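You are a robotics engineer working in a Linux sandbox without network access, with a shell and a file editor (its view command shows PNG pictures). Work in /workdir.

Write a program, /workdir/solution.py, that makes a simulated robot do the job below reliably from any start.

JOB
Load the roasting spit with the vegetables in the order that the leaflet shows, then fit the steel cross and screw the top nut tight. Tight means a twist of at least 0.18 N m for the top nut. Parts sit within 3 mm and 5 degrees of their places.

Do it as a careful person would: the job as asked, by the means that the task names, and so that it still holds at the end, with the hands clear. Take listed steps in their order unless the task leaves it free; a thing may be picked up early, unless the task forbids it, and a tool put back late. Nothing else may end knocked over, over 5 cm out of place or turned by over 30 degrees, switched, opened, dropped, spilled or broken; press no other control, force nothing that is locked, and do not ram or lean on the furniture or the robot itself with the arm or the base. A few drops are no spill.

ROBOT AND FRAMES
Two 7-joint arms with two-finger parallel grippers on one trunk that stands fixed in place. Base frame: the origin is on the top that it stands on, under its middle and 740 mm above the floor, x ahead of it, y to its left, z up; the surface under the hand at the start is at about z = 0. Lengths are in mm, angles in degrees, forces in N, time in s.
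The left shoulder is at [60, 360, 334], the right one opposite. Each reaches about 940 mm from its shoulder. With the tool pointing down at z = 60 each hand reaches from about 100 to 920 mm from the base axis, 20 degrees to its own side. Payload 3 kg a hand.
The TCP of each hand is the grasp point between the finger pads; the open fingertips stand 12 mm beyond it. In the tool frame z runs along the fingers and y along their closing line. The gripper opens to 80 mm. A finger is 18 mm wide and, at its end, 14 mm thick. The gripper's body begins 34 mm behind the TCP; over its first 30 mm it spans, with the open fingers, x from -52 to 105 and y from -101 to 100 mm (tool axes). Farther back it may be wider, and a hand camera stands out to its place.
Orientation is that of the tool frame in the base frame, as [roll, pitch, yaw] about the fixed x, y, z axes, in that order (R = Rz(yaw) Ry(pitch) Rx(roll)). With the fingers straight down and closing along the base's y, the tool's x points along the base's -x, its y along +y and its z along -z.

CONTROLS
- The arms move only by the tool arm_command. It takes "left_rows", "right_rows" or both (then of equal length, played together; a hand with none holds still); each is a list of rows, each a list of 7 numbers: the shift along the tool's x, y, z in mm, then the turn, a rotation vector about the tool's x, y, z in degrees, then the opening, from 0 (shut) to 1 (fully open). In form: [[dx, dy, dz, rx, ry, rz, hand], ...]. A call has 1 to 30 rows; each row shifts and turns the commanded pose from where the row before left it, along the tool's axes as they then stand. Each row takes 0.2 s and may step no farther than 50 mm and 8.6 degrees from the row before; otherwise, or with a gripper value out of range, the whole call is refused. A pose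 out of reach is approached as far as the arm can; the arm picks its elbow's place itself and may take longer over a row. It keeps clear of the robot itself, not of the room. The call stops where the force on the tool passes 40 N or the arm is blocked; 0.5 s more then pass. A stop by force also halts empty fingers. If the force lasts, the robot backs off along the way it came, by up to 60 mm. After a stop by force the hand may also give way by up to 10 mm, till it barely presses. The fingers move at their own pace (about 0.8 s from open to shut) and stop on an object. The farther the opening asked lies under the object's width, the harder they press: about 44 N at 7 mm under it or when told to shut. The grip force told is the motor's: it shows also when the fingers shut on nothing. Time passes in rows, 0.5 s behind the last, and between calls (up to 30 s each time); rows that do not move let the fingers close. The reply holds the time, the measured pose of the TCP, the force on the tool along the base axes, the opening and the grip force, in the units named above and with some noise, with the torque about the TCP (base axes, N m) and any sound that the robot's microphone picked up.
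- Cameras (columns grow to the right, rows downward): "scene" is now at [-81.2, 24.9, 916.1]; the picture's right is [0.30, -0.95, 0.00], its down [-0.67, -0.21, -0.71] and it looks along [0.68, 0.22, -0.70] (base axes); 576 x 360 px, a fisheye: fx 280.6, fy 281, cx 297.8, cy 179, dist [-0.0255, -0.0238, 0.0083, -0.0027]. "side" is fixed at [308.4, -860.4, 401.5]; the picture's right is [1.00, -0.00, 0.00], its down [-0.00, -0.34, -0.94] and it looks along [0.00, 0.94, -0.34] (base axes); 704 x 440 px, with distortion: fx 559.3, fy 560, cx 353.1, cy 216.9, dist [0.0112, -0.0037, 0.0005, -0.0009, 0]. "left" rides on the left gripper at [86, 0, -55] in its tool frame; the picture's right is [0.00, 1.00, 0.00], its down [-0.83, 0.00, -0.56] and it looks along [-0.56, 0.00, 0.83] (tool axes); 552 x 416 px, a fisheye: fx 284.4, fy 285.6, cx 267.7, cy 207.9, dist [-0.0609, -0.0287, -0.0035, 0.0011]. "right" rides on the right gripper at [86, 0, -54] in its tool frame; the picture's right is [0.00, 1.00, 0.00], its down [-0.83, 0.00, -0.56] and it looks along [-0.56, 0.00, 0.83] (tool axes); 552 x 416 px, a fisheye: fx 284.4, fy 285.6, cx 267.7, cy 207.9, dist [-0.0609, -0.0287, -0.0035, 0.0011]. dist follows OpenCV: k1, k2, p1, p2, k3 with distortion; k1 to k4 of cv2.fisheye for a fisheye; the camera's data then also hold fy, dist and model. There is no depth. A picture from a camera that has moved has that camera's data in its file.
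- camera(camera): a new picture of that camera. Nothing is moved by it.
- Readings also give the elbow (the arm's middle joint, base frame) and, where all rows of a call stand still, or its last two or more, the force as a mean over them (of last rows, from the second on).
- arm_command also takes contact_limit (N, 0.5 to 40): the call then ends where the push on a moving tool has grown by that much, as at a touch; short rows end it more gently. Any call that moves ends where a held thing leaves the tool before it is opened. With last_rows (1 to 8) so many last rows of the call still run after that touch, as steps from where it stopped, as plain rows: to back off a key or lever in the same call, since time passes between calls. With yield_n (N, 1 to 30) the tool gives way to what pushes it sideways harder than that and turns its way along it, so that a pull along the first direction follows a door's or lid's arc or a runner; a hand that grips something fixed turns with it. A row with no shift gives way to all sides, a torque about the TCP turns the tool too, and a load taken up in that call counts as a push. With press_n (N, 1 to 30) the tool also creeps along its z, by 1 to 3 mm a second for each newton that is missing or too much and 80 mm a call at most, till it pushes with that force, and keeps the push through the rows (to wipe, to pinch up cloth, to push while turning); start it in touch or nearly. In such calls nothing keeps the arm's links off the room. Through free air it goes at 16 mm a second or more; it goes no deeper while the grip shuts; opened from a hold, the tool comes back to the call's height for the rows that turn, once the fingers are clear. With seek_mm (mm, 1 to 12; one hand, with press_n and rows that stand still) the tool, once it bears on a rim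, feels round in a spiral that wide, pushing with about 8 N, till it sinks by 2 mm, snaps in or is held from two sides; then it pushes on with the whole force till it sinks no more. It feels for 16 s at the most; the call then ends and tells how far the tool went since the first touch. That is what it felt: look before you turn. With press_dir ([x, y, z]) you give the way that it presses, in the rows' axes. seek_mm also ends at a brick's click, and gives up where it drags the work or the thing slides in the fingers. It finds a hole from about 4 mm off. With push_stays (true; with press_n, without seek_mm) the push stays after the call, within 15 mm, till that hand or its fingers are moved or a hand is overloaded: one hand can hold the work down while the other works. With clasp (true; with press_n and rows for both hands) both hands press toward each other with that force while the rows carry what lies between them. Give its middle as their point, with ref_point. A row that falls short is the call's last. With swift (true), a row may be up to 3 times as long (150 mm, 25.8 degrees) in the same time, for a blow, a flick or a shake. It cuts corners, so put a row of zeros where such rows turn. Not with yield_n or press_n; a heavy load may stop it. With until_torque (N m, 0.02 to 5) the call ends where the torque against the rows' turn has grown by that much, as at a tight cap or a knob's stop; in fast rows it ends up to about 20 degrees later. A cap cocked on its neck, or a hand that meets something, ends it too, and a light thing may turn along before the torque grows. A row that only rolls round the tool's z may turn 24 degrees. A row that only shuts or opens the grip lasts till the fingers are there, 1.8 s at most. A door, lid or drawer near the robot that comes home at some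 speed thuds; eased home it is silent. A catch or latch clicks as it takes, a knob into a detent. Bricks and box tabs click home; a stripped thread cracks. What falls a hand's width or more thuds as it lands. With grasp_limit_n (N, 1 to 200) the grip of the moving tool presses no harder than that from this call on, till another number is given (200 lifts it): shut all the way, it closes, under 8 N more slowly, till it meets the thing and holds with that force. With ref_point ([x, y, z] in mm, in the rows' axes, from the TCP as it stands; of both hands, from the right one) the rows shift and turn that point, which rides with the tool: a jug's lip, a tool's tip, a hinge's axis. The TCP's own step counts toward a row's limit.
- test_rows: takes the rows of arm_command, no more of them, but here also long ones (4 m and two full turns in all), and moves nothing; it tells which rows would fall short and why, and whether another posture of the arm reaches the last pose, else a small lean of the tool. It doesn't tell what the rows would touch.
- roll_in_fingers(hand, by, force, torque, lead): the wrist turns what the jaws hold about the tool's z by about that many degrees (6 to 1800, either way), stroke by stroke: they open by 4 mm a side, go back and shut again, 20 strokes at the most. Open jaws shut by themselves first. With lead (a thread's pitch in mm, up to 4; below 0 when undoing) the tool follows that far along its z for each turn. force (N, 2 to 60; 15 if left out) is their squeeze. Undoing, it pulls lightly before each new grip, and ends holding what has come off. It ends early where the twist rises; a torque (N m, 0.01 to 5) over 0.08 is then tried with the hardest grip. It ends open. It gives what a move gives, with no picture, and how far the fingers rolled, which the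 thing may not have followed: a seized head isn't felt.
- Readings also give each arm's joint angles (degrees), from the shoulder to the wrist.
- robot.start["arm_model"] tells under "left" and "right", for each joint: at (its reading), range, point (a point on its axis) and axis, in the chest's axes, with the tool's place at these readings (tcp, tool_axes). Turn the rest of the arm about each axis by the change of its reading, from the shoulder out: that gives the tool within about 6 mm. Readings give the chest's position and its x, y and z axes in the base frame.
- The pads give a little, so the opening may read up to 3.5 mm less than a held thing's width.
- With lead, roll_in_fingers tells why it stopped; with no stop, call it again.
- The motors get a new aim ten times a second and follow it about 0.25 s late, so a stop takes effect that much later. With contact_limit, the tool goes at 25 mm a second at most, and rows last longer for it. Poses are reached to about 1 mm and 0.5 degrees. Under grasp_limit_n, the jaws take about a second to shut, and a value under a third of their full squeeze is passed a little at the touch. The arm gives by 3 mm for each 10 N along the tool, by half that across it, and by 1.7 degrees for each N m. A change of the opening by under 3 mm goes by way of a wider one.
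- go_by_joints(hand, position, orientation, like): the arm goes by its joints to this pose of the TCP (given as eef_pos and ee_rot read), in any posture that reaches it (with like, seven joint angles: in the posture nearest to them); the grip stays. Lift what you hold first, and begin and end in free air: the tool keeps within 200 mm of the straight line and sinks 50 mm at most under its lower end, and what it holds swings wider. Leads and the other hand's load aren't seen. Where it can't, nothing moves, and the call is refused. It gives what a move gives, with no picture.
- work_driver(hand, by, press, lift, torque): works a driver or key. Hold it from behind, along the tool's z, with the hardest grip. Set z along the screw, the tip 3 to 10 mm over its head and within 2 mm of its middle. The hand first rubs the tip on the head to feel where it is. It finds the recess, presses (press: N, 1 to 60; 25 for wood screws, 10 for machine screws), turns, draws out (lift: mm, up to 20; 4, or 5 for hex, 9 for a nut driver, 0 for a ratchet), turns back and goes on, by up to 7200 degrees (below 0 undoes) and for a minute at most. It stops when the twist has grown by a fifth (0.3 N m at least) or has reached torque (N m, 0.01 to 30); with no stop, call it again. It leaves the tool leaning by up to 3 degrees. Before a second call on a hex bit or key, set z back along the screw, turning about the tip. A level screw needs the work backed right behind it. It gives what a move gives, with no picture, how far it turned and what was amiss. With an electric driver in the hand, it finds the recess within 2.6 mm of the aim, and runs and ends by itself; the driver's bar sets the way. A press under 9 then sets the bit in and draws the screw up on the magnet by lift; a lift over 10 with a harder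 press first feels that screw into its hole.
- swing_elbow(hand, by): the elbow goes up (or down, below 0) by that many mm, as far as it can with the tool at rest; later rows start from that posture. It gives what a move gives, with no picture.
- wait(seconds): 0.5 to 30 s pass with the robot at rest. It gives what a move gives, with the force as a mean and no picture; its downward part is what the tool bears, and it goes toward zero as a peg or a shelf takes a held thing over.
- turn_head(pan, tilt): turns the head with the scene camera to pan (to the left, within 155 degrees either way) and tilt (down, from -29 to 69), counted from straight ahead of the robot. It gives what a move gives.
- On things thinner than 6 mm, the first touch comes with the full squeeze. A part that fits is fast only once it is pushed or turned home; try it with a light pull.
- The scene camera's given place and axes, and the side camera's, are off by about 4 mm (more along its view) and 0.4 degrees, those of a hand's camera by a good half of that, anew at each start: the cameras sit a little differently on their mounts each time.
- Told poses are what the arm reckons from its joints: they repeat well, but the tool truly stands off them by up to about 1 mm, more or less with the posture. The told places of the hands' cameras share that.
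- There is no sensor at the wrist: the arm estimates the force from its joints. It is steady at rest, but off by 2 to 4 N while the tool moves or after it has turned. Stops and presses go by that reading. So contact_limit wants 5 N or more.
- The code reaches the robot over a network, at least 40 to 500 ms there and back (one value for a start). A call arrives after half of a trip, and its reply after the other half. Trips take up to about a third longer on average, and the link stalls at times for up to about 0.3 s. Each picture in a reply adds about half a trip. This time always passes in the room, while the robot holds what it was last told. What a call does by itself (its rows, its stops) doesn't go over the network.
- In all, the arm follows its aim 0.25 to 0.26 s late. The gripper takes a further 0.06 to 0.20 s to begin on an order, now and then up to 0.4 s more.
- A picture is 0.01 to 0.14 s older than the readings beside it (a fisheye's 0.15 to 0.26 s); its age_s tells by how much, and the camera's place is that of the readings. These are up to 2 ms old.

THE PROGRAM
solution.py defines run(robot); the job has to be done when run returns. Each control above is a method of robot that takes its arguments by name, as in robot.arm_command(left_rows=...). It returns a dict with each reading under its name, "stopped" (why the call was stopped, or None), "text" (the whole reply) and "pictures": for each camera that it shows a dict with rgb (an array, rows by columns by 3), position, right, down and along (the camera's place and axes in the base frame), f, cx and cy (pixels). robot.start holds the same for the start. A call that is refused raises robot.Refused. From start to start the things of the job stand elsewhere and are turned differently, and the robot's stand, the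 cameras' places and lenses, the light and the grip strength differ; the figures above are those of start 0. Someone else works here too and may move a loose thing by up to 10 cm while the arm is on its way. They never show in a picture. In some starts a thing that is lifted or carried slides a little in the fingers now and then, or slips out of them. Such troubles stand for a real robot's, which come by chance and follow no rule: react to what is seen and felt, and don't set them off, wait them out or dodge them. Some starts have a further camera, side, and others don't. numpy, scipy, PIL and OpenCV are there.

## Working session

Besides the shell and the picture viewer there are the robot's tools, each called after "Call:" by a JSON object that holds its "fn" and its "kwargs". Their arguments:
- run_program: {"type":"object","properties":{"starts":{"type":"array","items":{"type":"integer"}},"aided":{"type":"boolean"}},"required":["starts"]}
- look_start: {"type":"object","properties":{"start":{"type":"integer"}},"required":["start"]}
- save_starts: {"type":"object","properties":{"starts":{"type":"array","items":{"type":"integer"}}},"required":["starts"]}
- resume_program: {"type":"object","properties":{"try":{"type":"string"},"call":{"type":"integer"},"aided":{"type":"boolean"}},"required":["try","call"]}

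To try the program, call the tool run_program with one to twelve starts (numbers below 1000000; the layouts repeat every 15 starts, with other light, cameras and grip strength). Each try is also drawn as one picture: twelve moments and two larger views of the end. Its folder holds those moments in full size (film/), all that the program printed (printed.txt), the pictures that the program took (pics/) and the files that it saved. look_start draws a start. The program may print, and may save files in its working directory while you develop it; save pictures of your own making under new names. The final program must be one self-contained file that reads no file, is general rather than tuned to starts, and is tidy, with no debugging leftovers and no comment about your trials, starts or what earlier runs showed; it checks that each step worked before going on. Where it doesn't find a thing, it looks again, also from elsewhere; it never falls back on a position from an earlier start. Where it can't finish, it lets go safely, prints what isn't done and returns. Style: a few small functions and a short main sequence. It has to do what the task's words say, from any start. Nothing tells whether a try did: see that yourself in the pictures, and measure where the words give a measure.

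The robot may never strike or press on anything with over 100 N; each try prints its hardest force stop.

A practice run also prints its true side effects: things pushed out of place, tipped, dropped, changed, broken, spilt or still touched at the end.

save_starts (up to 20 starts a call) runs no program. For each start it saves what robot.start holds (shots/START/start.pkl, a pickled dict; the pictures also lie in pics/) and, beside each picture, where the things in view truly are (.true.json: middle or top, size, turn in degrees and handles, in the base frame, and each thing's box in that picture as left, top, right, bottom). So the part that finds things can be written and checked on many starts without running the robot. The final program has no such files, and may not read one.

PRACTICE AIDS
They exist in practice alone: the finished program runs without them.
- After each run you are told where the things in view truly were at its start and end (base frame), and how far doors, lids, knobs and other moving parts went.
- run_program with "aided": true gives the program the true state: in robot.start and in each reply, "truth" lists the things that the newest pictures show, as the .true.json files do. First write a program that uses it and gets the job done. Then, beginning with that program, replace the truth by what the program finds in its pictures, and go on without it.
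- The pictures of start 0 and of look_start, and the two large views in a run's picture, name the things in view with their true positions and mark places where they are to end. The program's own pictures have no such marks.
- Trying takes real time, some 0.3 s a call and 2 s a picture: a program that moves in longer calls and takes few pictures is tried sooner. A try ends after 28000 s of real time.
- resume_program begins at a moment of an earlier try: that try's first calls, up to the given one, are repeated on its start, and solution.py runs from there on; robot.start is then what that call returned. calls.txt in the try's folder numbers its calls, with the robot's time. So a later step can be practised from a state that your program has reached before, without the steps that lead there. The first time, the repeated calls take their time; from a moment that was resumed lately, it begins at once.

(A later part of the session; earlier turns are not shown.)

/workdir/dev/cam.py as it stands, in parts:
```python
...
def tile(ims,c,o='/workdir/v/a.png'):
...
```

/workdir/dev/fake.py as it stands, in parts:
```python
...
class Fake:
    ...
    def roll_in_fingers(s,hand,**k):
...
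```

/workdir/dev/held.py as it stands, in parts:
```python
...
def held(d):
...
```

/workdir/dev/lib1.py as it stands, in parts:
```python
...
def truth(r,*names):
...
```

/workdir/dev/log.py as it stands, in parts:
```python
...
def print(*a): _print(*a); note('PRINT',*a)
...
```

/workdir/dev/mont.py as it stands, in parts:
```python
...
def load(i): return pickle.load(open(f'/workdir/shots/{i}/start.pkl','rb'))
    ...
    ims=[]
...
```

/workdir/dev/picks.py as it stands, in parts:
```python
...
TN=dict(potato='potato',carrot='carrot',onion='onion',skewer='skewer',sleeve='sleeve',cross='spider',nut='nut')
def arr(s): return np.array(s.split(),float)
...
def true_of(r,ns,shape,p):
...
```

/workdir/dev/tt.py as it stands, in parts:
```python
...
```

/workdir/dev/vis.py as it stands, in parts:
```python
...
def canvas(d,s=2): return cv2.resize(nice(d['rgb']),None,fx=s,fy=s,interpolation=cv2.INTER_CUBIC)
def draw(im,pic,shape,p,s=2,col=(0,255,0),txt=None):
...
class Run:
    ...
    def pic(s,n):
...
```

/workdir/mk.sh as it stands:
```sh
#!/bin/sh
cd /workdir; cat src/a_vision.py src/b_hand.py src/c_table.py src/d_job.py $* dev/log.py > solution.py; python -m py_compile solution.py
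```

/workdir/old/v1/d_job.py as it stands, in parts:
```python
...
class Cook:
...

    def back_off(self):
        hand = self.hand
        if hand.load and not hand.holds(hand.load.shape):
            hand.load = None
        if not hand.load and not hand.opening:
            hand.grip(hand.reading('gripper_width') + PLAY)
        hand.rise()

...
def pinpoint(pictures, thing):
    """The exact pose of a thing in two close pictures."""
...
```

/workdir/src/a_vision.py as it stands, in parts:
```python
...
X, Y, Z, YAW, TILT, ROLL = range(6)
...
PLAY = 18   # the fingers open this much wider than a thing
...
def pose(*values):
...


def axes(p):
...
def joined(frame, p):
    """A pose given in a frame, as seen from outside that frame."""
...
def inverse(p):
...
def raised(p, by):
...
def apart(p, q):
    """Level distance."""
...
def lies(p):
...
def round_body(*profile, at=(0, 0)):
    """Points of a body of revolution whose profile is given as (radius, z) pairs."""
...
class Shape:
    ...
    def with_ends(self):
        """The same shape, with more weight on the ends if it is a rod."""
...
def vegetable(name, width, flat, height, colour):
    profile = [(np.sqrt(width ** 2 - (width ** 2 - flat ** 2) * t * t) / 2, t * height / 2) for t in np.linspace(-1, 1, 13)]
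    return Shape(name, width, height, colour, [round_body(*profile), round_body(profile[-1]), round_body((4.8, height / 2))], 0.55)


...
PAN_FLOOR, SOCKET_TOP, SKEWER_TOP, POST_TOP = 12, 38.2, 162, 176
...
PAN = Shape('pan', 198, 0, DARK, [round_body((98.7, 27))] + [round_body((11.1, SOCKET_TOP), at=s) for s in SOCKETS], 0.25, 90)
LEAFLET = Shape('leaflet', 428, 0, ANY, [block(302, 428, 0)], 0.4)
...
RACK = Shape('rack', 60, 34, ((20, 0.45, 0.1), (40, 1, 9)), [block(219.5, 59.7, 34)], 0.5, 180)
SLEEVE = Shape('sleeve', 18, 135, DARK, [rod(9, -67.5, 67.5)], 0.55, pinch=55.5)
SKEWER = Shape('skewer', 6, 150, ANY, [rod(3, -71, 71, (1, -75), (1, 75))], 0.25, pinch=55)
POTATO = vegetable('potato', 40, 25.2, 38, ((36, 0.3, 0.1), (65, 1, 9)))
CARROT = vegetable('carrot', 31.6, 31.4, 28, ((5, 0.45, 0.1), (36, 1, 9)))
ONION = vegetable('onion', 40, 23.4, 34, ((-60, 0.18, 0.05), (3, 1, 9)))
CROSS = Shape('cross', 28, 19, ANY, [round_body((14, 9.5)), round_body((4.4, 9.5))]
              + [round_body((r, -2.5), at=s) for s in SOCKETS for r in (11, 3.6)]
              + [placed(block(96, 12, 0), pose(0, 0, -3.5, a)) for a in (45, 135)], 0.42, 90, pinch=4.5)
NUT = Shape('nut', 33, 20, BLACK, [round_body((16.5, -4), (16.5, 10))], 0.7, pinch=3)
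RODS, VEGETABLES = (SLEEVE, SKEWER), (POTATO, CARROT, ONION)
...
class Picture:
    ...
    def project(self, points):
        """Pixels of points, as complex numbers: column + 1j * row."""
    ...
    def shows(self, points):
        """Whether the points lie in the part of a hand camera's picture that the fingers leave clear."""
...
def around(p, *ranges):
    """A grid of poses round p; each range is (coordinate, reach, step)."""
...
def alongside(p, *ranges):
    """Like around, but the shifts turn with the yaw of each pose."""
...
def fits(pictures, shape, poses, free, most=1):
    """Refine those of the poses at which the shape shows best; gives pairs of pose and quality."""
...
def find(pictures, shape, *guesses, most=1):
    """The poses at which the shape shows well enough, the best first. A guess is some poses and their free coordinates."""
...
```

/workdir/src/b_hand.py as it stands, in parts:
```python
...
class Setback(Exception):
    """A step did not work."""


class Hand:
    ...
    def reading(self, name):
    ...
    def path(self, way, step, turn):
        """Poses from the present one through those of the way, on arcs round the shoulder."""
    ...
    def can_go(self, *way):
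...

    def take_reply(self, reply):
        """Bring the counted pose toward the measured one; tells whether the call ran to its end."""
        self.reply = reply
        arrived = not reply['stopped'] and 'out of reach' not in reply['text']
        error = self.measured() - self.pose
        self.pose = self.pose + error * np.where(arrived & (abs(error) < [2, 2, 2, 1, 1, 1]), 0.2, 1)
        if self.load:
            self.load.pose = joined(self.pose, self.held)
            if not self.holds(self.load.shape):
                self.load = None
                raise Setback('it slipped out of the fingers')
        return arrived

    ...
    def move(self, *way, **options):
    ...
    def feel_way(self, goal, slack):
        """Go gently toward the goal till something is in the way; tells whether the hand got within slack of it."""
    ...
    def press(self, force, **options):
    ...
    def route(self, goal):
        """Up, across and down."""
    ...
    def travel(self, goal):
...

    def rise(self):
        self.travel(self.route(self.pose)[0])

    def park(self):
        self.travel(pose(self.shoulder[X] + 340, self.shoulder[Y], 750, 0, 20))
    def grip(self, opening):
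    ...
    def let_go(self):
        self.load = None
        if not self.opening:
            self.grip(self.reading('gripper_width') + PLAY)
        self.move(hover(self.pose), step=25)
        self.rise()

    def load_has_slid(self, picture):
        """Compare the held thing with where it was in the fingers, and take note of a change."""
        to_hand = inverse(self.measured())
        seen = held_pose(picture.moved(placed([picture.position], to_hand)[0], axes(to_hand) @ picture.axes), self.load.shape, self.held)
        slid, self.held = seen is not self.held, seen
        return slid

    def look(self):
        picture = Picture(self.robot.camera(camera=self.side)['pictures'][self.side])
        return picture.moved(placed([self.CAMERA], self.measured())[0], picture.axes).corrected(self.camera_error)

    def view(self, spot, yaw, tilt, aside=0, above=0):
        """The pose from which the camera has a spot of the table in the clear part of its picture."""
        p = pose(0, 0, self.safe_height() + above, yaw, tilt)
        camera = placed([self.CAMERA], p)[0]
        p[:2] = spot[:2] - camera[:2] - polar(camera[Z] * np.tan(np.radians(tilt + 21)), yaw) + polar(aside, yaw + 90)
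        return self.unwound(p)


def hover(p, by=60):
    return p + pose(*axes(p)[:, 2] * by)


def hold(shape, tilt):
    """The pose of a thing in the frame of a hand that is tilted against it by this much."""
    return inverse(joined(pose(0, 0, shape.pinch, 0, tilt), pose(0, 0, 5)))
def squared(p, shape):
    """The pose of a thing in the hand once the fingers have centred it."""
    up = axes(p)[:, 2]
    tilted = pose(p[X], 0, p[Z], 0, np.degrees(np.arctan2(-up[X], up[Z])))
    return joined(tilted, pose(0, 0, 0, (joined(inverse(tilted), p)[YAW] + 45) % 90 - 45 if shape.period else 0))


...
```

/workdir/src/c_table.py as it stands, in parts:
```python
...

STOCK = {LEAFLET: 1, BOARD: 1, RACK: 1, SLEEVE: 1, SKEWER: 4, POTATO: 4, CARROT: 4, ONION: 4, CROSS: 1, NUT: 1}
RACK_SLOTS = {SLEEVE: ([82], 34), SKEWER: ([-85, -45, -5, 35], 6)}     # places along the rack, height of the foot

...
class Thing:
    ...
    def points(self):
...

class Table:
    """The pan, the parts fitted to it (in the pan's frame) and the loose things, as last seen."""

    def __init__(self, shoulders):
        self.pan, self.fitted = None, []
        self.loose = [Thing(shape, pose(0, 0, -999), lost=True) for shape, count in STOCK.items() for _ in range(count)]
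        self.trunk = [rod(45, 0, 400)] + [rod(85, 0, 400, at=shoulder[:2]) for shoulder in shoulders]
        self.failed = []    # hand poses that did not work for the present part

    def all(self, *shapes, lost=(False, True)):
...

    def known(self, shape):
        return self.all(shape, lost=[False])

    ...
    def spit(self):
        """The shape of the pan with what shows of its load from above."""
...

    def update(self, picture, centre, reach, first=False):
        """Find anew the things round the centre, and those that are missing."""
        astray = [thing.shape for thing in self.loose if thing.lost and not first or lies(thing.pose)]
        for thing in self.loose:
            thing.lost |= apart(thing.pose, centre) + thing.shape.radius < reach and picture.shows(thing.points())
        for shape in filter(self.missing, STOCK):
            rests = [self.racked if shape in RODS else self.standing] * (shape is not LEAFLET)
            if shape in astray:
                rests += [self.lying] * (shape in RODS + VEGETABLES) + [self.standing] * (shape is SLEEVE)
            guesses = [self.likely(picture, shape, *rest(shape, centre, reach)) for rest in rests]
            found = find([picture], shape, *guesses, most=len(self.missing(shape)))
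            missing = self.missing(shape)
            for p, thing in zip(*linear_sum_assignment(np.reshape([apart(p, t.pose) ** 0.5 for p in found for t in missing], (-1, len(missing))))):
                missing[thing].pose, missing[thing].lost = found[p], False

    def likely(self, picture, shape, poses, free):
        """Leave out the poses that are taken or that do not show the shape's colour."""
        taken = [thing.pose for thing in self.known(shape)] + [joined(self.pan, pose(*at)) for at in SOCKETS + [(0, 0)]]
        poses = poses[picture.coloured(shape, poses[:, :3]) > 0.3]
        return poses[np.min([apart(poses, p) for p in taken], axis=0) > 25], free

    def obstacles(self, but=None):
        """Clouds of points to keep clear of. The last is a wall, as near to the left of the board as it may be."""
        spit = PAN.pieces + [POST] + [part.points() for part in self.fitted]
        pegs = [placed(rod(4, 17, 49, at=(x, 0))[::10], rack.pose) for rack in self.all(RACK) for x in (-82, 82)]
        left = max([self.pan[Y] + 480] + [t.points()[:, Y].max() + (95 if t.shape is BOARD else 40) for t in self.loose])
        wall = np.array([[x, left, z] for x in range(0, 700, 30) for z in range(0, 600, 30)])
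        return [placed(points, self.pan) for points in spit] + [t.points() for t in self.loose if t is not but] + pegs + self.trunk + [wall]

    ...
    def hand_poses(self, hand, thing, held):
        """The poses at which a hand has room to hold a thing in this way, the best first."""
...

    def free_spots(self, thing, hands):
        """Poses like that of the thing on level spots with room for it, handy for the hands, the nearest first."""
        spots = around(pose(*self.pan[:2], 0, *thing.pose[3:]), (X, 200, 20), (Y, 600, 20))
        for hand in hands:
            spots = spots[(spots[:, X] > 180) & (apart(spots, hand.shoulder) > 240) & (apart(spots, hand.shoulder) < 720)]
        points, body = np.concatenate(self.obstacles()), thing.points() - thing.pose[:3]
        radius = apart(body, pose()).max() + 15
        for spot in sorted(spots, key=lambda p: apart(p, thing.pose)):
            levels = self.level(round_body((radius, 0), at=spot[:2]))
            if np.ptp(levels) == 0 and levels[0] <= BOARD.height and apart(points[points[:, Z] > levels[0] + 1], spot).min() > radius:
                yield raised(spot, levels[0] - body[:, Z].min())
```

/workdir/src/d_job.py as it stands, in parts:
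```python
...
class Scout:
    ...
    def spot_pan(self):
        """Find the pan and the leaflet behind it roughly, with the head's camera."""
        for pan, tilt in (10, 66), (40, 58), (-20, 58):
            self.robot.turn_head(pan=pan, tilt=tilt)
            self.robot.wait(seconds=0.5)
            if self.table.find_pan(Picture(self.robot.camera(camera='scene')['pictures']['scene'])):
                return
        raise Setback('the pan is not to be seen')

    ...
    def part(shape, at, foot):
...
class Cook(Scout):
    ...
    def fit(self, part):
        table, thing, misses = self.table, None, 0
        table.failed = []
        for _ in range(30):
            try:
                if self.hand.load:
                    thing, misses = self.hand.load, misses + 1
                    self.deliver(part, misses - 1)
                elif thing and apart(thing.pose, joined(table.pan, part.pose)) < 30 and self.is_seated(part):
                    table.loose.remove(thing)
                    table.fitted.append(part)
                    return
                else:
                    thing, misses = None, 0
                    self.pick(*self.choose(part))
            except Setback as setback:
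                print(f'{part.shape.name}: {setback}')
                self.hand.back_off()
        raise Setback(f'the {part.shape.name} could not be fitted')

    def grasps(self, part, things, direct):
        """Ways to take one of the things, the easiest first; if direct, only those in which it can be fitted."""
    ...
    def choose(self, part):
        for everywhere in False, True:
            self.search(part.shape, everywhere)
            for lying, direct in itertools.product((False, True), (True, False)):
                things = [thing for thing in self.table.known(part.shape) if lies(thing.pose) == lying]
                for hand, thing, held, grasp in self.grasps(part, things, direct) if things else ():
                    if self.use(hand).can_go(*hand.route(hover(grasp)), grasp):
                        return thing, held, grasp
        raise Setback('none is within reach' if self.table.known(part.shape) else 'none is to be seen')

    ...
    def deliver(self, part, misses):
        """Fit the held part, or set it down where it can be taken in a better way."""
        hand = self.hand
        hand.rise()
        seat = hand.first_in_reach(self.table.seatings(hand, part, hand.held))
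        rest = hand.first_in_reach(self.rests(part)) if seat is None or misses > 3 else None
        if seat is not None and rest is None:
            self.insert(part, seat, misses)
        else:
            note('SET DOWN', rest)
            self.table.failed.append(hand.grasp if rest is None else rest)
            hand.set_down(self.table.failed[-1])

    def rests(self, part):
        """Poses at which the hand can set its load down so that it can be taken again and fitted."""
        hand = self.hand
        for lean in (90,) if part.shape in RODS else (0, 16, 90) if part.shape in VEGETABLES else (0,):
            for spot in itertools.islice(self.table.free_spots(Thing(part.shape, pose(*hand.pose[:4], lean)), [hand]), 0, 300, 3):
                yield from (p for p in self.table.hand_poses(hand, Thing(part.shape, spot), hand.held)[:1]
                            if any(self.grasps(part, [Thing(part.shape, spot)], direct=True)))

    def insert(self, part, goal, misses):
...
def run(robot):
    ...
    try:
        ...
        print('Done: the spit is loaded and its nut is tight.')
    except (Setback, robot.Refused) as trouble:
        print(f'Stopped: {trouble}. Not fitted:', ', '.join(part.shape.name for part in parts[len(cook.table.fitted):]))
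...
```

```bash
cd /workdir && python - <<'E'
p='src/b_hand.py'; s=open(p).read()
s=s.replace('''    """A step did not work."""

''','''    """A step did not work and is to be tried again."""


class Stuck(Exception):
    """The job cannot go on."""

''')
s=s.replace('''    def take_reply(self, reply):''','''    def first_in_reach(self, poses):
        return next((p for p in itertools.islice(poses, 8) if self.can_go(*self.route(p))), None)

    def take_reply(self, reply):''')
s=s.replace('''    def rise(self):
        self.travel(self.route(self.pose)[0])

''','''    def back_off(self):
        if not self.load and not self.opening:
            self.grip(self.reading('gripper_width') + PLAY)
        self.travel(self.route(self.pose)[0])

''')
s=s.replace('''        self.move(hover(self.pose), step=25)
        self.rise()

''','''        self.move(hover(self.pose), step=25)

    def set_down(self, goal):
        self.travel(raised(goal, 60))
        if not self.feel_way(goal, 8):
            raise Setback('something is in the way where it was to be set down')
        self.load.lost = False
        self.let_go()

    def lower(self, goal, seek):
        """Lower the load to the goal, feeling for the hole where it bears on a rim."""
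        for _ in range(3):
            if self.feel_way(goal, 8 if self.load.shape in RODS + VEGETABLES else 3):
                return
            self.press(8, seek_mm=seek)
            goal = pose(*self.pose[:2], min(goal[Z], self.pose[Z]), *goal[3:])
        raise Setback('it does not go home')

    def tighten(self):
        self.press(6)
        self.load, self.opening = None, NUT.width + PLAY
        for _ in range(5):
            self.take_reply(self.robot.roll_in_fingers(hand=self.side, by=1080, force=20, torque=0.3, lead=1.25))
            if 'rose to the torque' in self.reply['text']:
                return
        raise Stuck('the nut does not get tight')

''')
s=s.replace('''    up = axes(p)[:, 2]
    tilted = pose(p[X], 0, p[Z], 0, np.degrees(np.arctan2(-up[X], up[Z])))
''','''    up = axes(p)[:, 2]
    tilted = pose(p[X], 0, p[Z], 0, np.degrees(np.arctan(-up[X] / up[Z])))
''')
open(p,'w').write(s)

p='src/c_table.py'; s=open(p).read()
s=s.replace("self.failed = []    # hand poses that did not work for the present part","self.tried = []     # hand poses already used for the present part").replace('self.failed','self.tried')
s=s.replace('''class Table:''','''def mouth(shape):
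    """The height at which the foot of a part meets the spit."""
    return SOCKET_TOP if shape is SKEWER else SKEWER_TOP if shape in VEGETABLES else POST_TOP


class Table:''')
s=s.replace('''    def update(self, picture''','''    def find_pan(self, picture):
        """Find the pan and the leaflet behind it in a picture of the whole table."""
        for self.pan in find([picture], replace(PAN, least=0.6), (around(pose(300, 100), (X, 210, 5), (Y, 500, 5), (YAW, 45, 5)), (X, Y, YAW))):
            behind = around(pose(610, self.pan[Y] + 40, 127, 0, 55), (X, 60, 5), (Y, 150, 5), (YAW, 8, 2), (TILT, 8, 2))
            self.loose += [Thing(LEAFLET, p) for p in find([picture], LEAFLET, (behind, (X, Y, YAW, TILT)))]
        return self.pan is not None

    def update(self, picture''')
s=s.replace("STOCK = {LEAFLET: 1, ","STOCK = {")
s=s.replace("rests = [self.racked if shape in RODS else self.standing] * (shape is not LEAFLET)","rests = [self.racked if shape in RODS else self.standing]")
s=s.replace("astray = [thing.shape for thing in self.loose if thing.lost and not first or lies(thing.pose)]","astray = [thing.shape for thing in self.loose if thing.lost and not first or lies(thing.pose)]")
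s=s.replace('''    def obstacles(self, but=None):''','''    def pinpoint(self, pictures, thing):
        """Fix the pose of a thing with two close pictures."""
        shape, p = thing.shape, thing.pose
        if shape not in RODS:
            guesses = [(around(pose(*p[:4]) if lies(p) else p, (X, 6, 1), (Y, 6, 1), (Z, 10, 2)), range(6 if shape is CROSS else 3))]
            if shape in VEGETABLES:
                guesses.append((around(pose(*p[:4], 0, 90), (X, 6, 2), (Y, 6, 2), (Z, 8, 4), (YAW, 90, 10)), (X, Y, Z, YAW, ROLL)))
        elif lies(p):
            lines = fits(pictures, shape, alongside(p, (X, 24, 1.5), (Z, 30, 3), (YAW, 12, 1.5), (ROLL, 15, 3)), (X, Y, Z, YAW, ROLL))
            guesses = [(np.array([hover(line, by) for by in range(-30, 31)]), (X, Y, Z, YAW, ROLL)) for line, _ in lines]
            shape = shape.with_ends()
        else:
            guesses = [(around(p, (X, 4, 1), (Y, 4, 1), (TILT, 3, 0.7), (ROLL, 3, 0.7)), (X, Y, TILT, ROLL))]
        found = find(pictures, shape, *guesses)
        thing.pose, thing.lost = (found[0], False) if found else (p, True)

    def obstacles(self, but=None):''')
s=s.replace("[t.points() for t in self.loose if t is not but]","[t.points() for t in self.loose if t is not but and t.pose[Z] < 150]")
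s=s.replace('''    def free_spots(self''','''    def adjusted(self, hand, thing, held, grasp):
        """A planned grasp, brought up to date with what was last seen."""
        grasps = [p for p in self.hand_poses(hand, thing, held) if np.linalg.norm(p - grasp) < 30]
        if thing.lost or not grasps:
            raise Setback('things are not where they were seen before')
        return min(grasps, key=lambda p: np.linalg.norm(p - grasp))

    def seatings(self, hand, part, held):
        """The poses at which a hand can let go of a part on the spit, with the spike short of its palm."""
        seat = joined(self.pan, part.pose)
        short = max(mouth(part.shape) - 29 - joined(seat, inverse(held))[Z], 10 if part.shape is NUT else 0.5)
        if part.shape is NUT and abs(held[TILT]) > 6:
            return []
        return self.hand_poses(hand, Thing(part.shape, raised(seat, short)), held)

    def free_spots(self''')
s=s.replace('''    def free_spots(self, thing, hands):
        """Poses like that of the thing on level spots with room for it, handy for the hands, the nearest first."""
        spots = around(pose(*self.pan[:2], 0, *thing.pose[3:]), (X, 200, 20), (Y, 600, 20))
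        for hand in hands:
            spots = spots[(spots[:, X] > 180) & (apart(spots, hand.shoulder) > 240) & (apart(spots, hand.shoulder) < 720)]
''','''    def free_spots(self, hand, thing):
        """Poses like that of the thing on level spots that have room for it, the nearest first."""
        spots = around(pose(*self.pan[:2], 0, *thing.pose[3:]), (X, 200, 20), (Y, 600, 20))
        spots = spots[(spots[:, X] > 180) & (apart(spots, hand.shoulder) > 240) & (apart(spots, hand.shoulder) < 720)]
''')
open(p,'w').write(s)

p='src/d_job.py'; s=open(p).read()
s=s.replace('.failed','.tried')
s=s.replace("free_spots(Thing(part.shape, pose(*hand.pose[:4], lean)), [hand])","free_spots(hand, Thing(part.shape, pose(*hand.pose[:4], lean)))")
s=s.replace('''            try:
                if self.hand.load:
''','''            try:
                self.hand.back_off()
                if self.hand.load:
''').replace('''{setback}')
                self.hand.back_off()
        raise Setback(f'the {part.shape.name} could not be fitted')''','''{setback}')
        raise Stuck(f'the {part.shape.name} could not be fitted')''')
s=s.replace("        hand.rise()\n","")
s=s.replace("for everywhere in False, True:","for everywhere in False, True, True, True:")
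s=s.replace("raise Setback('none is within reach' if self.table.known(part.shape) else 'none is to be seen')","""raise Stuck(f'no {part.shape.name} is {"within reach" if self.table.known(part.shape) else "to be seen"}')""")
s=s.replace("raise Setback('the pan is not","raise Stuck('the pan is not").replace("except (Setback, robot.Refused) as trouble","except (Setback, Stuck, robot.Refused) as trouble")
open(p,'w').write(s)
p='src/a_vision.py'; s=open(p).read()
s=s.replace("round_body((4.8, height / 2))], 0.55)","round_body((4.8, height / 2))], 0.45)")
open(p,'w').write(s)
E
cat dev/picks.py dev/t10.py dev/pv.py; nproc
```

```text
from vis import *
import re
SH={s.name:s for s in STOCK}
TN=dict(potato='potato',carrot='carrot',onion='onion',skewer='skewer',sleeve='sleeve',cross='spider',nut='nut')
def arr(s): return np.array(s.split(),float)
def picks(r):
    L=open(r.d+'/log.txt').read().split('\n'); out=[]
    for i,l in enumerate(L):
        if l.startswith('PICK'):
            a=re.findall(r'\[(.*?)\]',l); ns=[]; res=None
            for m in L[i+1:]:
                if 'camera' in m: ns.append(int(m.split()[0][1:]))
                if m.startswith(('pinpoint','PRINT')): res=m; break
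            out.append((SH[l.split()[1]],l.split()[2],arr(a[0]),arr(a[1]),ns,res))
    return out
def true_of(r,ns,shape,p):
    T=[np.array(t['centre']) for n in ns for t in r.truth[n] if TN[shape.name] in t['name']]
    return min(T,key=lambda t:apart(t,p)) if T else None
if __name__=='__main__':
  for d in sys.argv[1:]:
    r=Run(d); print(d); seen=[]; good=[]
    for shape,side,p,g,ns,res in picks(r):
        if len(ns)<2 or shape in RACK_SLOTS: continue
        if any(s is shape and apart(p,q)<5 for s,q in seen): continue
        seen.append((shape,p))
        pics=[r.pic(n) for n in ns[::-1]]; t=true_of(r,ns,shape,p)
        P=around(p,(X,5,1),(Y,5,1),(Z,8,2)); sc=np.mean([q.match(shape,P) for q in pics],0); f,q=refine(pics,shape,P[sc.argmax()],(X,Y,Z,YAW))
        if res.startswith('pin'): good.append(round(q,2)); continue
        print('  ',ns,shape.name,side[0],'q %.2f'%q,'each',[round(refine([k],shape,f,(X,Y))[1],2) for k in pics],'col %.2f'%pics[0].coloured(shape,f[:3]),pics[0].filled(shape,f),'noise',[round(float(k.noise)**.5,3) for k in pics],'err',None if t is None else (f[:3]-t).round(1))
    print('   good',sorted(good))
from picks import *
# qualities of close-up fits, of seated checks and of rim checks
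A={}
for d in sys.argv[1:]:
    r=Run(d); seen=[]
    for shape,side,p,g,ns,res in picks(r):
        if len(ns)<2 or any(s is shape and apart(p,q)<5 for s,q in seen): continue
        seen.append((shape,p)); pics=[r.pic(n) for n in ns[::-1]]
        if shape in RODS: G=around(p,(X,4,1),(Y,4,1),(TILT,3,.7),(ROLL,3,.7)),(X,Y,TILT,ROLL)
        else: G=around(p,(X,5,1),(Y,5,1),(Z,8,2)),(X,Y,Z,YAW)+(TILT,ROLL)*(shape is CROSS)
        F=fits(pics,shape,*G)
        if not F: print('none',d,ns); continue
        f,q=max(F,key=lambda x:x[1]); A.setdefault(shape.name,[]).append([q]+[refine([k],shape,f,(X,Y))[1] for k in pics])
        if not (pics[0].filled(shape,f) and pics[1].filled(shape,f)): print('unfilled',d,ns,shape.name,[k.filled(shape,f) for k in pics])
        if shape is CROSS: print(d,f,q)
for k,v in A.items():
    v=np.sort(v,axis=0); print(k,len(v),'both',v[:7,0],'hover',v[:7,1],'aside',v[:5,2],'median',v[len(v)//2])
from picks import *
ims=[]
for a in sys.argv[1:]:
    d,n=a.split(':'); r=Run(d if '_' in d else '011_start'+d)
    for shape,side,p,g,ns,res in picks(r):
        if int(n) in ns:
            pics=[r.pic(n) for n in ns[::-1]]
            P=around(p,(X,5,1),(Y,5,1),(Z,8,2)); sc=np.mean([q.match(shape,P) for q in pics],0); f,q=refine(pics,shape,P[sc.argmax()],(X,Y,Z,YAW))
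            for k in pics:
                c=k.project(f[:3]); h=100 if shape is CROSS else 50; s=200//h
                im=canvas(k.data,s); draw(im,k,shape,f,s); im=np.pad(im,((200,200),(200,200),(0,0))); y,x=int(c.imag*s),int(c.real*s); im=im[y:y+400,x:x+400].copy()
                cv2.putText(im,a+' '+str(lookup(k.hsv[...,0],c).round())+' %.2f %.2f'%(lookup(k.hsv[...,1],c),lookup(k.hsv[...,2],c)),(5,20),0,.6,(0,255,255),1); ims.append(im)
tile(ims,4)
2
```

```bash
cd /workdir && cat > dev/t11.py <<'E'
from picks import *
def table_of(r,verbose=True):
    L=open(r.d+'/log.txt').read().split('\n'); T=Table([np.array([60,360,334]),np.array([60,-360,334])]); k=0; pics=[]
    T.find_pan(r.pic(r.ns[0])); 
    for i,l in enumerate(L):
        if l.startswith('pan [') and float(l.split()[-1])>.6 and k<2:
            T.pan=arr(re.findall(r'\[(.*?)\]',l)[0])[:6]; n=next(int(m.split()[0][1:]) for m in L[i:] if 'camera' in m)
            pics.append(r.pic(n)); T.update(pics[-1],T.pan+pose(20,(300,-240)[k]),260,True); k+=1
    return T,pics
if __name__=='__main__':
  ims=[]
  for d in sys.argv[1:]:
    r=Run(d); t=time.time(); T,pics=table_of(r); err=[]
    for th in T.loose:
        if th.shape.name in TN and not th.lost:
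            tr=true_of(r,r.ns[:40],th.shape,th.pose)
            if tr is not None and apart(tr,th.pose)>2.5: err.append((th.shape.name,round(apart(tr,th.pose))))
    print(d,'%.0fs'%(time.time()-t),'missing',[th.shape.name for th in T.loose if th.lost],err,'leaflet',[t.pose.round() for t in T.all(LEAFLET)],'cross',T.all(CROSS)[0].pose.round())
    p=r.pic(r.ns[0]); im=canvas(p.data,1)
    for th in T.loose: draw(im,p,th.shape,th.pose,1)
    ims.append(im[20:300,100:500])
  tile(ims,4)
E
OMP_NUM_THREADS=1 python dev/t11.py $(cd runs; ls -d 011*)
```

```text
011_start15 13s missing [] [('potato', 76), ('carrot', 77)] leaflet [array([626.,  32., 127.,   0.,  62.,   0.])] cross [ 295. -193.   10.  -13.   -0.   -1.]
011_start16 16s missing [] [('skewer', 149), ('skewer', 3), ('potato', 76), ('carrot', 77)] leaflet [array([616., -59., 127.,  -2.,  65.,   0.])] cross [ 204. -229.   10.   33.    1.   -1.]
011_start18 15s missing [] [('skewer', 3), ('skewer', 5), ('potato', 78), ('carrot', 78)] leaflet [array([598., -14., 127.,   2.,  60.,   0.])] cross [ 193. -211.   10.  -24.    2.    0.]
011_start19 15s missing [] [('potato', 76), ('carrot', 76)] leaflet [array([564., -72., 127.,   3.,  61.,   0.])] cross [ 184. -227.   10.   25.    1.   -1.]
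011_start20 15s missing [] [('skewer', 3), ('potato', 3), ('potato', 78), ('carrot', 3), ('carrot', 77), ('onion', 3)] leaflet [array([602.,   7., 127.,   3.,  58.,   0.])] cross [ 294. -205.   10.   -0.    0.   -1.]
011_start21 15s missing [] [('skewer', 48), ('potato', 76), ('carrot', 76)] leaflet [array([595.,  44., 127.,  -4.,  60.,   0.])] cross [142. -94.  10.   4.   0.  -0.]
011_start23 12s missing [] [('skewer', 3), ('potato', 75), ('carrot', 76)] leaflet [] cross [227.  70.  10. -21.   1.   1.]
011_start24 16s missing [] [('skewer', 4), ('skewer', 3), ('skewer', 4), ('potato', 75), ('carrot', 75)] leaflet [array([612., 268., 127.,  -0.,  59.,   0.])] cross [210. -35.  10.  26.   2.  -1.]
011_start25 15s missing [] [('skewer', 4), ('skewer', 3), ('skewer', 48), ('potato', 76), ('carrot', 77)] leaflet [array([587.,  66., 127.,   2.,  65.,   0.])] cross [ 287. -257.   10.    7.    0.    0.]
011_start26 12s missing [] [('skewer', 3), ('skewer', 4), ('potato', 3), ('potato', 3), ('potato', 3), ('potato', 77), ('carrot', 3), ('carrot', 77), ('carrot', 3)] leaflet [array([570.,  37., 127.,  -1.,  67.,   0.])] cross [ 202. -217.   10.   12.    1.   -1.]
011_start27 12s missing [] [('skewer', 3), ('skewer', 53), ('skewer', 3), ('potato', 76), ('carrot', 76)] leaflet [array([613., 169., 127.,   1.,  59.,   0.])] cross [ 203. -119.   10.    4.    2.    0.]
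011_start28 11s missing [] [('skewer', 3), ('skewer', 3), ('potato', 77), ('carrot', 77)] leaflet [array([617., 115., 127.,   1.,  60.,   0.])] cross [ 211. -207.   10.  -24.   -0.   -0.]
```

View /workdir/v/a.png

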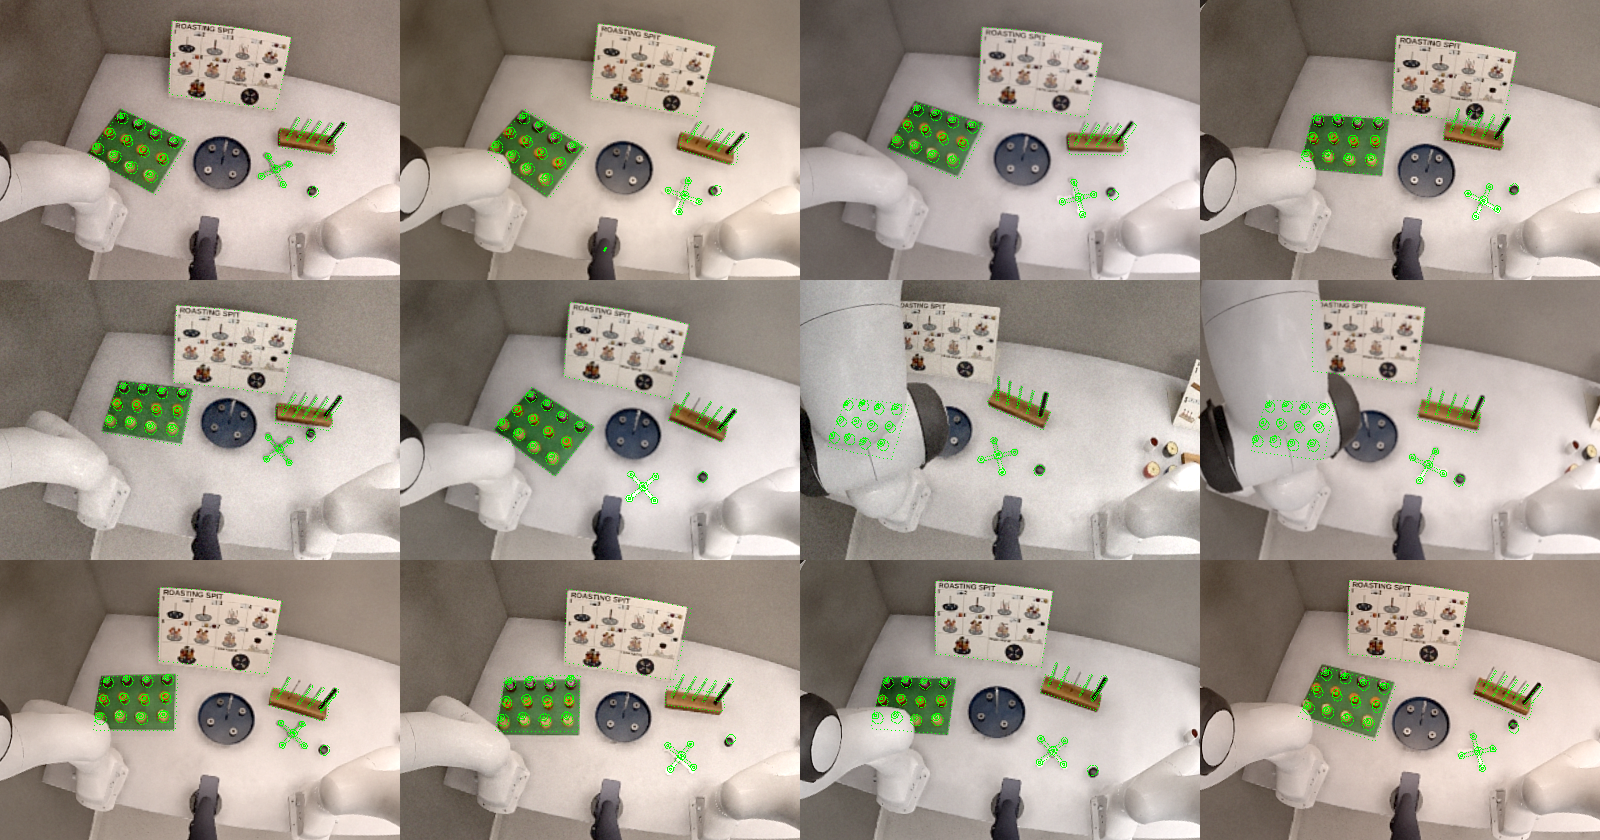

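```bash
cd /workdir && cat > /tmp/a.py <<'E'
import sys; sys.path.insert(0,'/workdir/dev')
import vis
from t11 import *
ims=[]
for d in 16,21,25,27:
    r=Run('011_start%d'%d); vis.note=lambda *a: print(*a) if a[1] in('skewer','sleeve') else 0
    T,pics=table_of(r); p=pics[1]; im=canvas(p.data,3)
    for th in T.all(SKEWER,SLEEVE,RACK): draw(im,p,th.shape,th.pose,3)
    c=p.project(T.all(RACK)[0].pose[:3])*3; im=np.pad(im,((250,250),(250,250),(0,0))); ims.append(im[int(c.imag):int(c.imag)+400,int(c.real):int(c.real)+500]); print()
tile(ims,2)
E
python /tmp/a.py
```

```text
      fit skewer 1 [  85.62   -0.62 -935.09    0.     -3.84    2.91] 0.5 True
      fit sleeve 1 [ 389.19 -400.1   101.5    83.41   -0.59   -0.33] 0.94 True
      fit skewer 1 [ 397.59 -356.16   80.94   83.41    0.82    0.07] 0.68 True
      fit skewer 1 [ 411.81 -234.8    80.94   83.41    1.83    0.04] 0.6 True
      fit skewer 1 [ 401.48 -315.57   80.91   83.41    1.28    1.2 ] 0.58 True
      fit skewer 1 [ 406.77 -274.69   80.94   83.41    2.06    0.63] 0.52 True

      fit sleeve 1 [ 392.72 -352.7   101.49   76.28   -0.07   -0.43] 0.82 True
      fit skewer 1 [ 404.96 -309.73   80.95   76.28    1.81    1.96] 0.47 True
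      fit skewer 1 [ 387.8  -354.6    80.91   76.28   -1.07   -1.69] 0.46 True
      fit skewer 1 [ 432.28 -191.5    80.94   76.28    1.29    2.13] 0.44 True
      fit skewer 1 [ 414.34 -270.64   80.99   76.28    1.3     1.28] 0.43 True
      fit skewer 1 [ 425.1  -230.09   80.95   76.28    1.84    1.51] 0.41 True

      fit sleeve 1 [ 395.48 -360.77  101.49   83.39   -0.08   -0.29] 0.88 True
      fit skewer 1 [ 417.54 -195.49   80.94   83.39    2.05    0.72] 0.64 True
      fit skewer 1 [ 403.72 -316.7    80.94   83.39    1.22    0.1 ] 0.64 True
      fit skewer 1 [ 405.73 -275.66   80.94   83.39    1.58   -1.87] 0.48 True
      fit skewer 1 [ 391.82 -364.16   80.98   83.39   -1.05   -1.83] 0.47 True
      fit skewer 1 [ 412.94 -235.23   80.94   83.39    2.18    0.38] 0.44 True

      fit sleeve 1 [ 419.41 -245.81  101.5    79.93   -0.28    0.56] 0.68 True
      fit skewer 1 [ 431.69 -203.05   80.98   79.93    0.77    0.06] 0.56 True
      fit skewer 1 [451.97 -82.13  80.94  79.93   1.6    1.69] 0.52 True
      fit skewer 1 [ 420.72 -253.57   80.94   79.93    1.61    0.9 ] 0.46 True
      fit skewer 1 [ 445.74 -121.8    80.91   79.93    2.39    0.61] 0.45 True
      fit skewer 1 [ 436.75 -162.19   80.91   79.93    1.5     1.81] 0.36 True
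```

View /workdir/v/a.png

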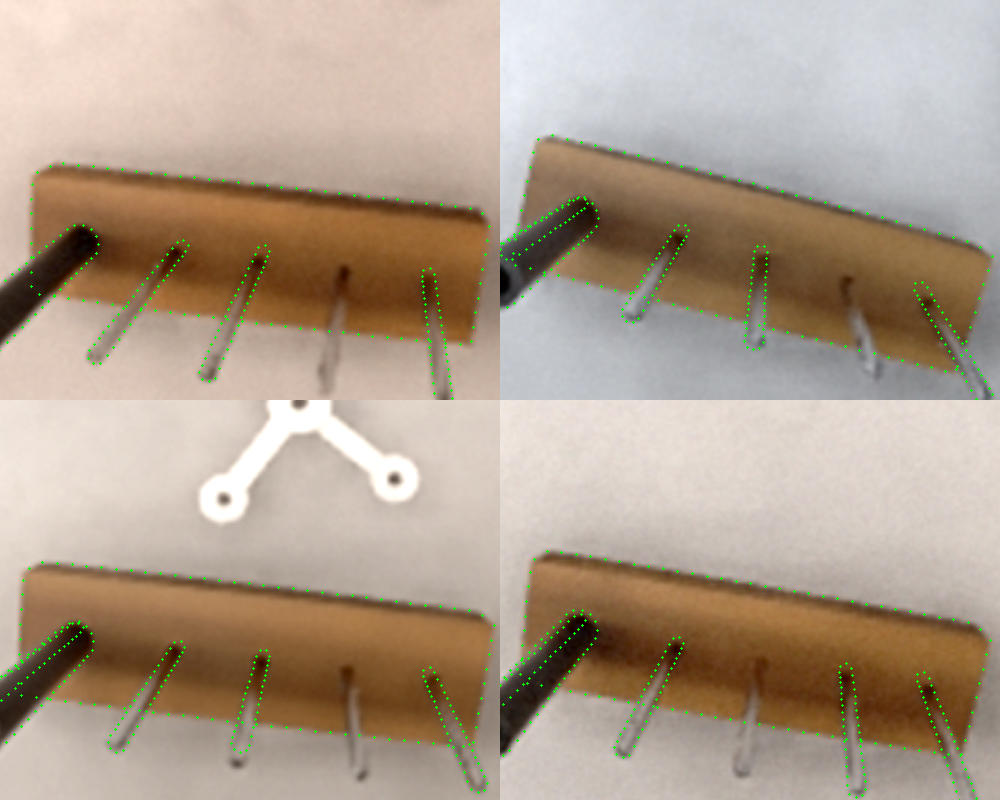

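```bash
cd /workdir && python - <<'E'
p='src/c_table.py'; s=open(p).read()
s=s.replace("Thing(shape, pose(0, 0, -999), lost=True)","Thing(shape, NOWHERE, lost=True)")
s=s.replace("RACK_SLOTS = {","NOWHERE = pose(-9999)\nRACK_SLOTS = {")
s=s.replace('''    def known(self, shape):
        return self.all(shape, lost=[False])''','''    def known(self, *shapes):
        return self.all(*shapes, lost=[False])''')
s=s.replace("taken = [thing.pose for thing in self.known(shape)]","taken = [thing.pose for thing in self.known(shape, SLEEVE)]")
open(p,'w').write(s)
E
cat > dev/t12.py <<'E'
import vis
from t11 import *
# lying vegetables: single pictures
ims=[]
for d,ns,shape,c in [('011_start28',None,CARROT,(318,139)),('011_start15',None,ONION,(450,242))]:
    r=Run(d); T,_=table_of(r)
    print(d,[(n,r.looks[n]['hand'][:4].round().tolist()) for n in r.ns if n in r.looks and (240<n<400 if shape is CARROT else 400<n<500) and r.pic(n).shows(np.array([[*c,20.]]))])
r=Run('009_start2')
for n in 155,157,238,716: print(n,[(t['name'],t['centre'],t.get('size')) for t in r.truth[n] if 'onion' in t['name'] or 'potato' in t['name']])
E
python dev/t12.py
```

```text
011_start28 [(242, [233.0, 242.0, 225.0, 70.0]), (244, [315.0, 236.0, 87.0, 90.0]), (251, [304.0, 35.0, 204.0, 46.0]), (258, [289.0, 19.0, 224.0, 46.0]), (262, [268.0, 256.0, 224.0, 115.0]), (272, [224.0, 33.0, 206.0, 136.0]), (279, [238.0, 18.0, 226.0, 136.0]), (284, [366.0, 309.0, 225.0, 5.0]), (302, [371.0, 216.0, 224.0, 35.0]), (315, [337.0, -247.0, 334.0, -0.0]), (318, [338.0, -7.0, 335.0, -0.0]), (322, [338.0, 292.0, 335.0, -0.0]), (327, [373.0, 77.0, 225.0, 205.0]), (332, [376.0, 222.0, 225.0, 35.0]), (351, [337.0, -247.0, 335.0, -0.0]), (354, [338.0, -7.0, 335.0, 0.0]), (358, [338.0, 292.0, 335.0, -0.0]), (361, [338.0, 93.0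, 335.0, -0.0]), (369, [338.0, -248.0, 335.0, 0.0]), (372, [339.0, -7.0, 335.0, 0.0]), (376, [338.0, 293.0, 335.0, 0.0]), (381, [372.0, 75.0, 225.0, 205.0]), (386, [338.0, -247.0, 336.0, -0.0]), (389, [338.0, -8.0, 335.0, -0.0]), (393, [338.0, 293.0, 335.0, 0.0]), (398, [372.0, 77.0, 225.0, 205.0])]
011_start15 [(402, [383.0, 399.0, 225.0, 20.0]), (409, [422.0, 307.0, 225.0, 34.0]), (411, [395.0, 386.0, 90.0, 15.0]), (427, [431.0, 192.0, 225.0, 35.0]), (432, [356.0, -251.0, 336.0, 0.0]), (435, [356.0, -10.0, 335.0, -0.0]), (439, [356.0, 289.0, 335.0, -0.0]), (442, [356.0, 89.0, 335.0, -0.0]), (450, [356.0, -250.0, 335.0, 0.0]), (453, [356.0, -10.0, 335.0, 0.0]), (457, [356.0, 290.0, 335.0, -0.0]), (460, [356.0, 89.0, 335.0, -0.0]), (489, [301.0, 217.0, 224.0, 70.0]), (491, [388.0, 211.0, 79.0, 90.0]), (496, [394.0, 294.0, 225.0, -20.0])]
155 [('new potato', [240.0, 177.0, 27.0], [39.0, 39.0, 38.0]), ('red onion', [381.0, 130.0, 27.0], [40.0, 40.0, 34.0]), ('red onion', [392.0, 224.0, 25.0], [40.0, 40.0, 34.0]), ('new potato', [247.0, 253.0, 27.0], [39.0, 39.0, 38.0]), ('new potato', [265.0, 328.0, 27.0], [39.0, 39.0, 38.0]), ('red onion', [410.0, 298.0, 25.0], [40.0, 40.0, 34.0]), ('red onion', [416.0, 374.0, 25.0], [40.0, 40.0, 34.0])]
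157 [('new potato', [240.0, 177.0, 27.0], [39.0, 39.0, 38.0]), ('red onion', [381.0, 130.0, 27.0], [40.0, 40.0, 34.0]), ('red onion', [364.0, 236.0, 25.0], [40.0, 40.0, 34.0]), ('new potato', [247.0, 253.0, 27.0], [39.0, 39.0, 38.0]), ('new potato', [265.0, 328.0, 27.0], [39.0, 39.0, 38.0]), ('red onion', [410.0, 298.0, 25.0], [40.0, 40.0, 34.0]), ('red onion', [416.0, 374.0, 25.0], [40.0, 40.0, 34.0])]
238 [('new potato', [299.0, 16.0, 56.0], [39.0, 39.0, 38.0]), ('red onion', [381.0, 130.0, 27.0], [40.0, 40.0, 34.0]), ('red onion', [303.0, -65.0, 54.0], [40.0, 40.0, 34.0]), ('new potato', [227.0, 229.0, 26.0], [39.0, 39.0, 38.0]), ('new potato', [265.0, 328.0, 27.0], [39.0, 39.0, 38.0]), ('red onion', [382.0, 20.0, 54.0], [40.0, 40.0, 34.0]), ('red onion', [416.0, 374.0, 25.0], [40.0, 40.0, 34.0])]
716 [('new potato', [300.0, 16.0, 56.0], [39.0, 39.0, 38.0]), ('red onion', [381.0, 130.0, 27.0], [40.0, 40.0, 34.0]), ('red onion', [303.0, -65.0, 54.0], [40.0, 40.0, 34.0]), ('new potato', [227.0, 229.0, 26.0], [39.0, 39.0, 38.0]), ('new potato', [384.0, -62.0, 56.0], [39.0, 39.0, 38.0]), ('red onion', [382.0, 20.0, 54.0], [40.0, 40.0, 34.0]), ('red onion', [300.0, 16.0, 120.0], [40.0, 40.0, 34.0])]
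```

```bash
cd /workdir && cat > dev/t12.py <<'E'
import vis
from t11 import *
# lying vegetables: single pictures
ims=[]
def crop(k,shape,f,c,txt,h=33,s=3):
    im=canvas(k.data,s)
    if f is not None: draw(im,k,shape,f,s-.01)
    c=k.project(np.array(c,float)); im=np.pad(im,((h*s,h*s),(h*s,h*s),(0,0))); y,x=int(c.imag*s),int(c.real*s); im=im[y:y+2*h*s,x:x+2*h*s].copy(); cv2.putText(im,txt,(2,12),0,.42,(0,255,255),1); return im
CASES=[('011_start28',(242,262,302,322,327,332,361),CARROT,(318,139,16)),('011_start15',(409,427,439,442,489,496),ONION,(450,242,20)),('009_start2',(155,157,238),ONION,(381,130,27)),('009_start2',(238,),POTATO,(227,229,26))]
if __name__=='__main__':
 for d,ns,shape,c in CASES:
    r=Run(d); T,_=table_of(r)
    if shape is POTATO: ns=[n for n in r.ns if n>=238 and n in r.looks and r.looks[n]['hand'][1]>50 and r.pic(n).shows(np.array([c]))][:8]
    for n in ns:
        k=r.pic(n); t=time.time(); out=[]
        for th in T.all(shape): th.lost=True
        for rest in T.standing,T.lying:
            F=[f for f in fits([k],shape,*T.likely(k,shape,*rest(shape,pose(*c),130)),4) if apart(f[0],pose(*c))<15]
            out.append(max(F,key=lambda f:f[1]) if F else (None,0))
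        print(d,n,shape.name,'standing %.2f lying %.2f'%(out[0][1],out[1][1]),out[1][0],'%.1fs'%(time.time()-t))
        ims.append(crop(k,shape,out[1][0],c,'%d %.2f %.2f'%(n,out[0][1],out[1][1])))
 tile(ims,6)
E
python dev/t12.py
```

```text
011_start28 242 carrot standing 0.31 lying 0.58 [318.82 138.03  23.8   -2.09   0.    90.  ] 0.1s
011_start28 262 carrot standing 0.29 lying 0.56 [315.29 136.02  23.8  -85.89   0.    90.  ] 0.2s
011_start28 302 carrot standing 0.32 lying 0.44 [318.5  139.43  23.8    2.81   0.    90.  ] 0.1s
011_start28 322 carrot standing 0.58 lying 0.66 [317.39 136.62  23.8  -81.16   0.    90.  ] 0.1s
011_start28 327 carrot standing 0.30 lying 0.57 [318.16 139.17  23.8    5.66   0.    90.  ] 0.2s
011_start28 332 carrot standing 0.35 lying 0.59 [316.02 138.44  23.8  -85.44   0.    90.  ] 0.1s
011_start28 361 carrot standing 0.40 lying 0.58 [319.43 133.95  23.8   -3.33   0.    90.  ] 0.1s
011_start15 409 onion standing 0.00 lying 0.00 None 0.1s
011_start15 427 onion standing 0.34 lying 0.58 [444.   248.66  20.    46.03   0.    90.  ] 0.1s
011_start15 439 onion standing 0.00 lying 0.67 [441.08 246.41  20.   -18.31   0.    90.  ] 0.1s
011_start15 442 onion standing 0.44 lying 0.68 [444.55 248.11  20.    44.49   0.    90.  ] 0.1s
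011_start15 489 onion standing 0.51 lying 0.65 [450.61 238.38  20.    22.23   0.    90.  ] 0.1s
011_start15 496 onion standing 0.47 lying 0.60 [450.55 237.8   20.   -32.2    0.    90.  ] 0.1s
009_start2 155 onion standing 0.40 lying 0.78 [381.18 128.97  28.   -56.31   0.    90.  ] 0.2s
009_start2 157 onion standing 0.30 lying 0.78 [381.87 128.86  28.   -46.32   0.    90.  ] 0.2s
009_start2 238 onion standing 0.13 lying 0.00 None 0.2sTraceback (most recent call last):
  File "/workdir/dev/t12.py", line 21, in <module>
    ims.append(crop(k,shape,out[1][0],c,'%d %.2f %.2f'%(n,out[0][1],out[1][1])))
               ~~~~^^^^^^^^^^^^^^^^^^^^^^^^^^^^^^^^^^^^^^^^^^^^^^^^^^^^^^^^^^^^
  File "/workdir/dev/t12.py", line 8, in crop
    c=k.project(np.array(c,float)); im=np.pad(im,((h*s,h*s),(h*s,h*s),(0,0))); y,x=int(c.imag*s),int(c.real*s); im=im[y:y+2*h*s,x:x+2*h*s].copy(); cv2.putText(im,txt,(2,12),0,.42,(0,255,255),1); return im
                                                                                                                                                   ~~~~~~~~~~~^^^^^^^^^^^^^^^^^^^^^^^^^^^^^^^^^^^
cv2.error: OpenCV(4.12.0) :-1: error: (-5:Bad argument) in function 'putText'
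> Overload resolution failed:
>  - Layout of the output array img is incompatible with cv::Mat
>  - Expected Ptr<cv::UMat> for argument 'img'
```

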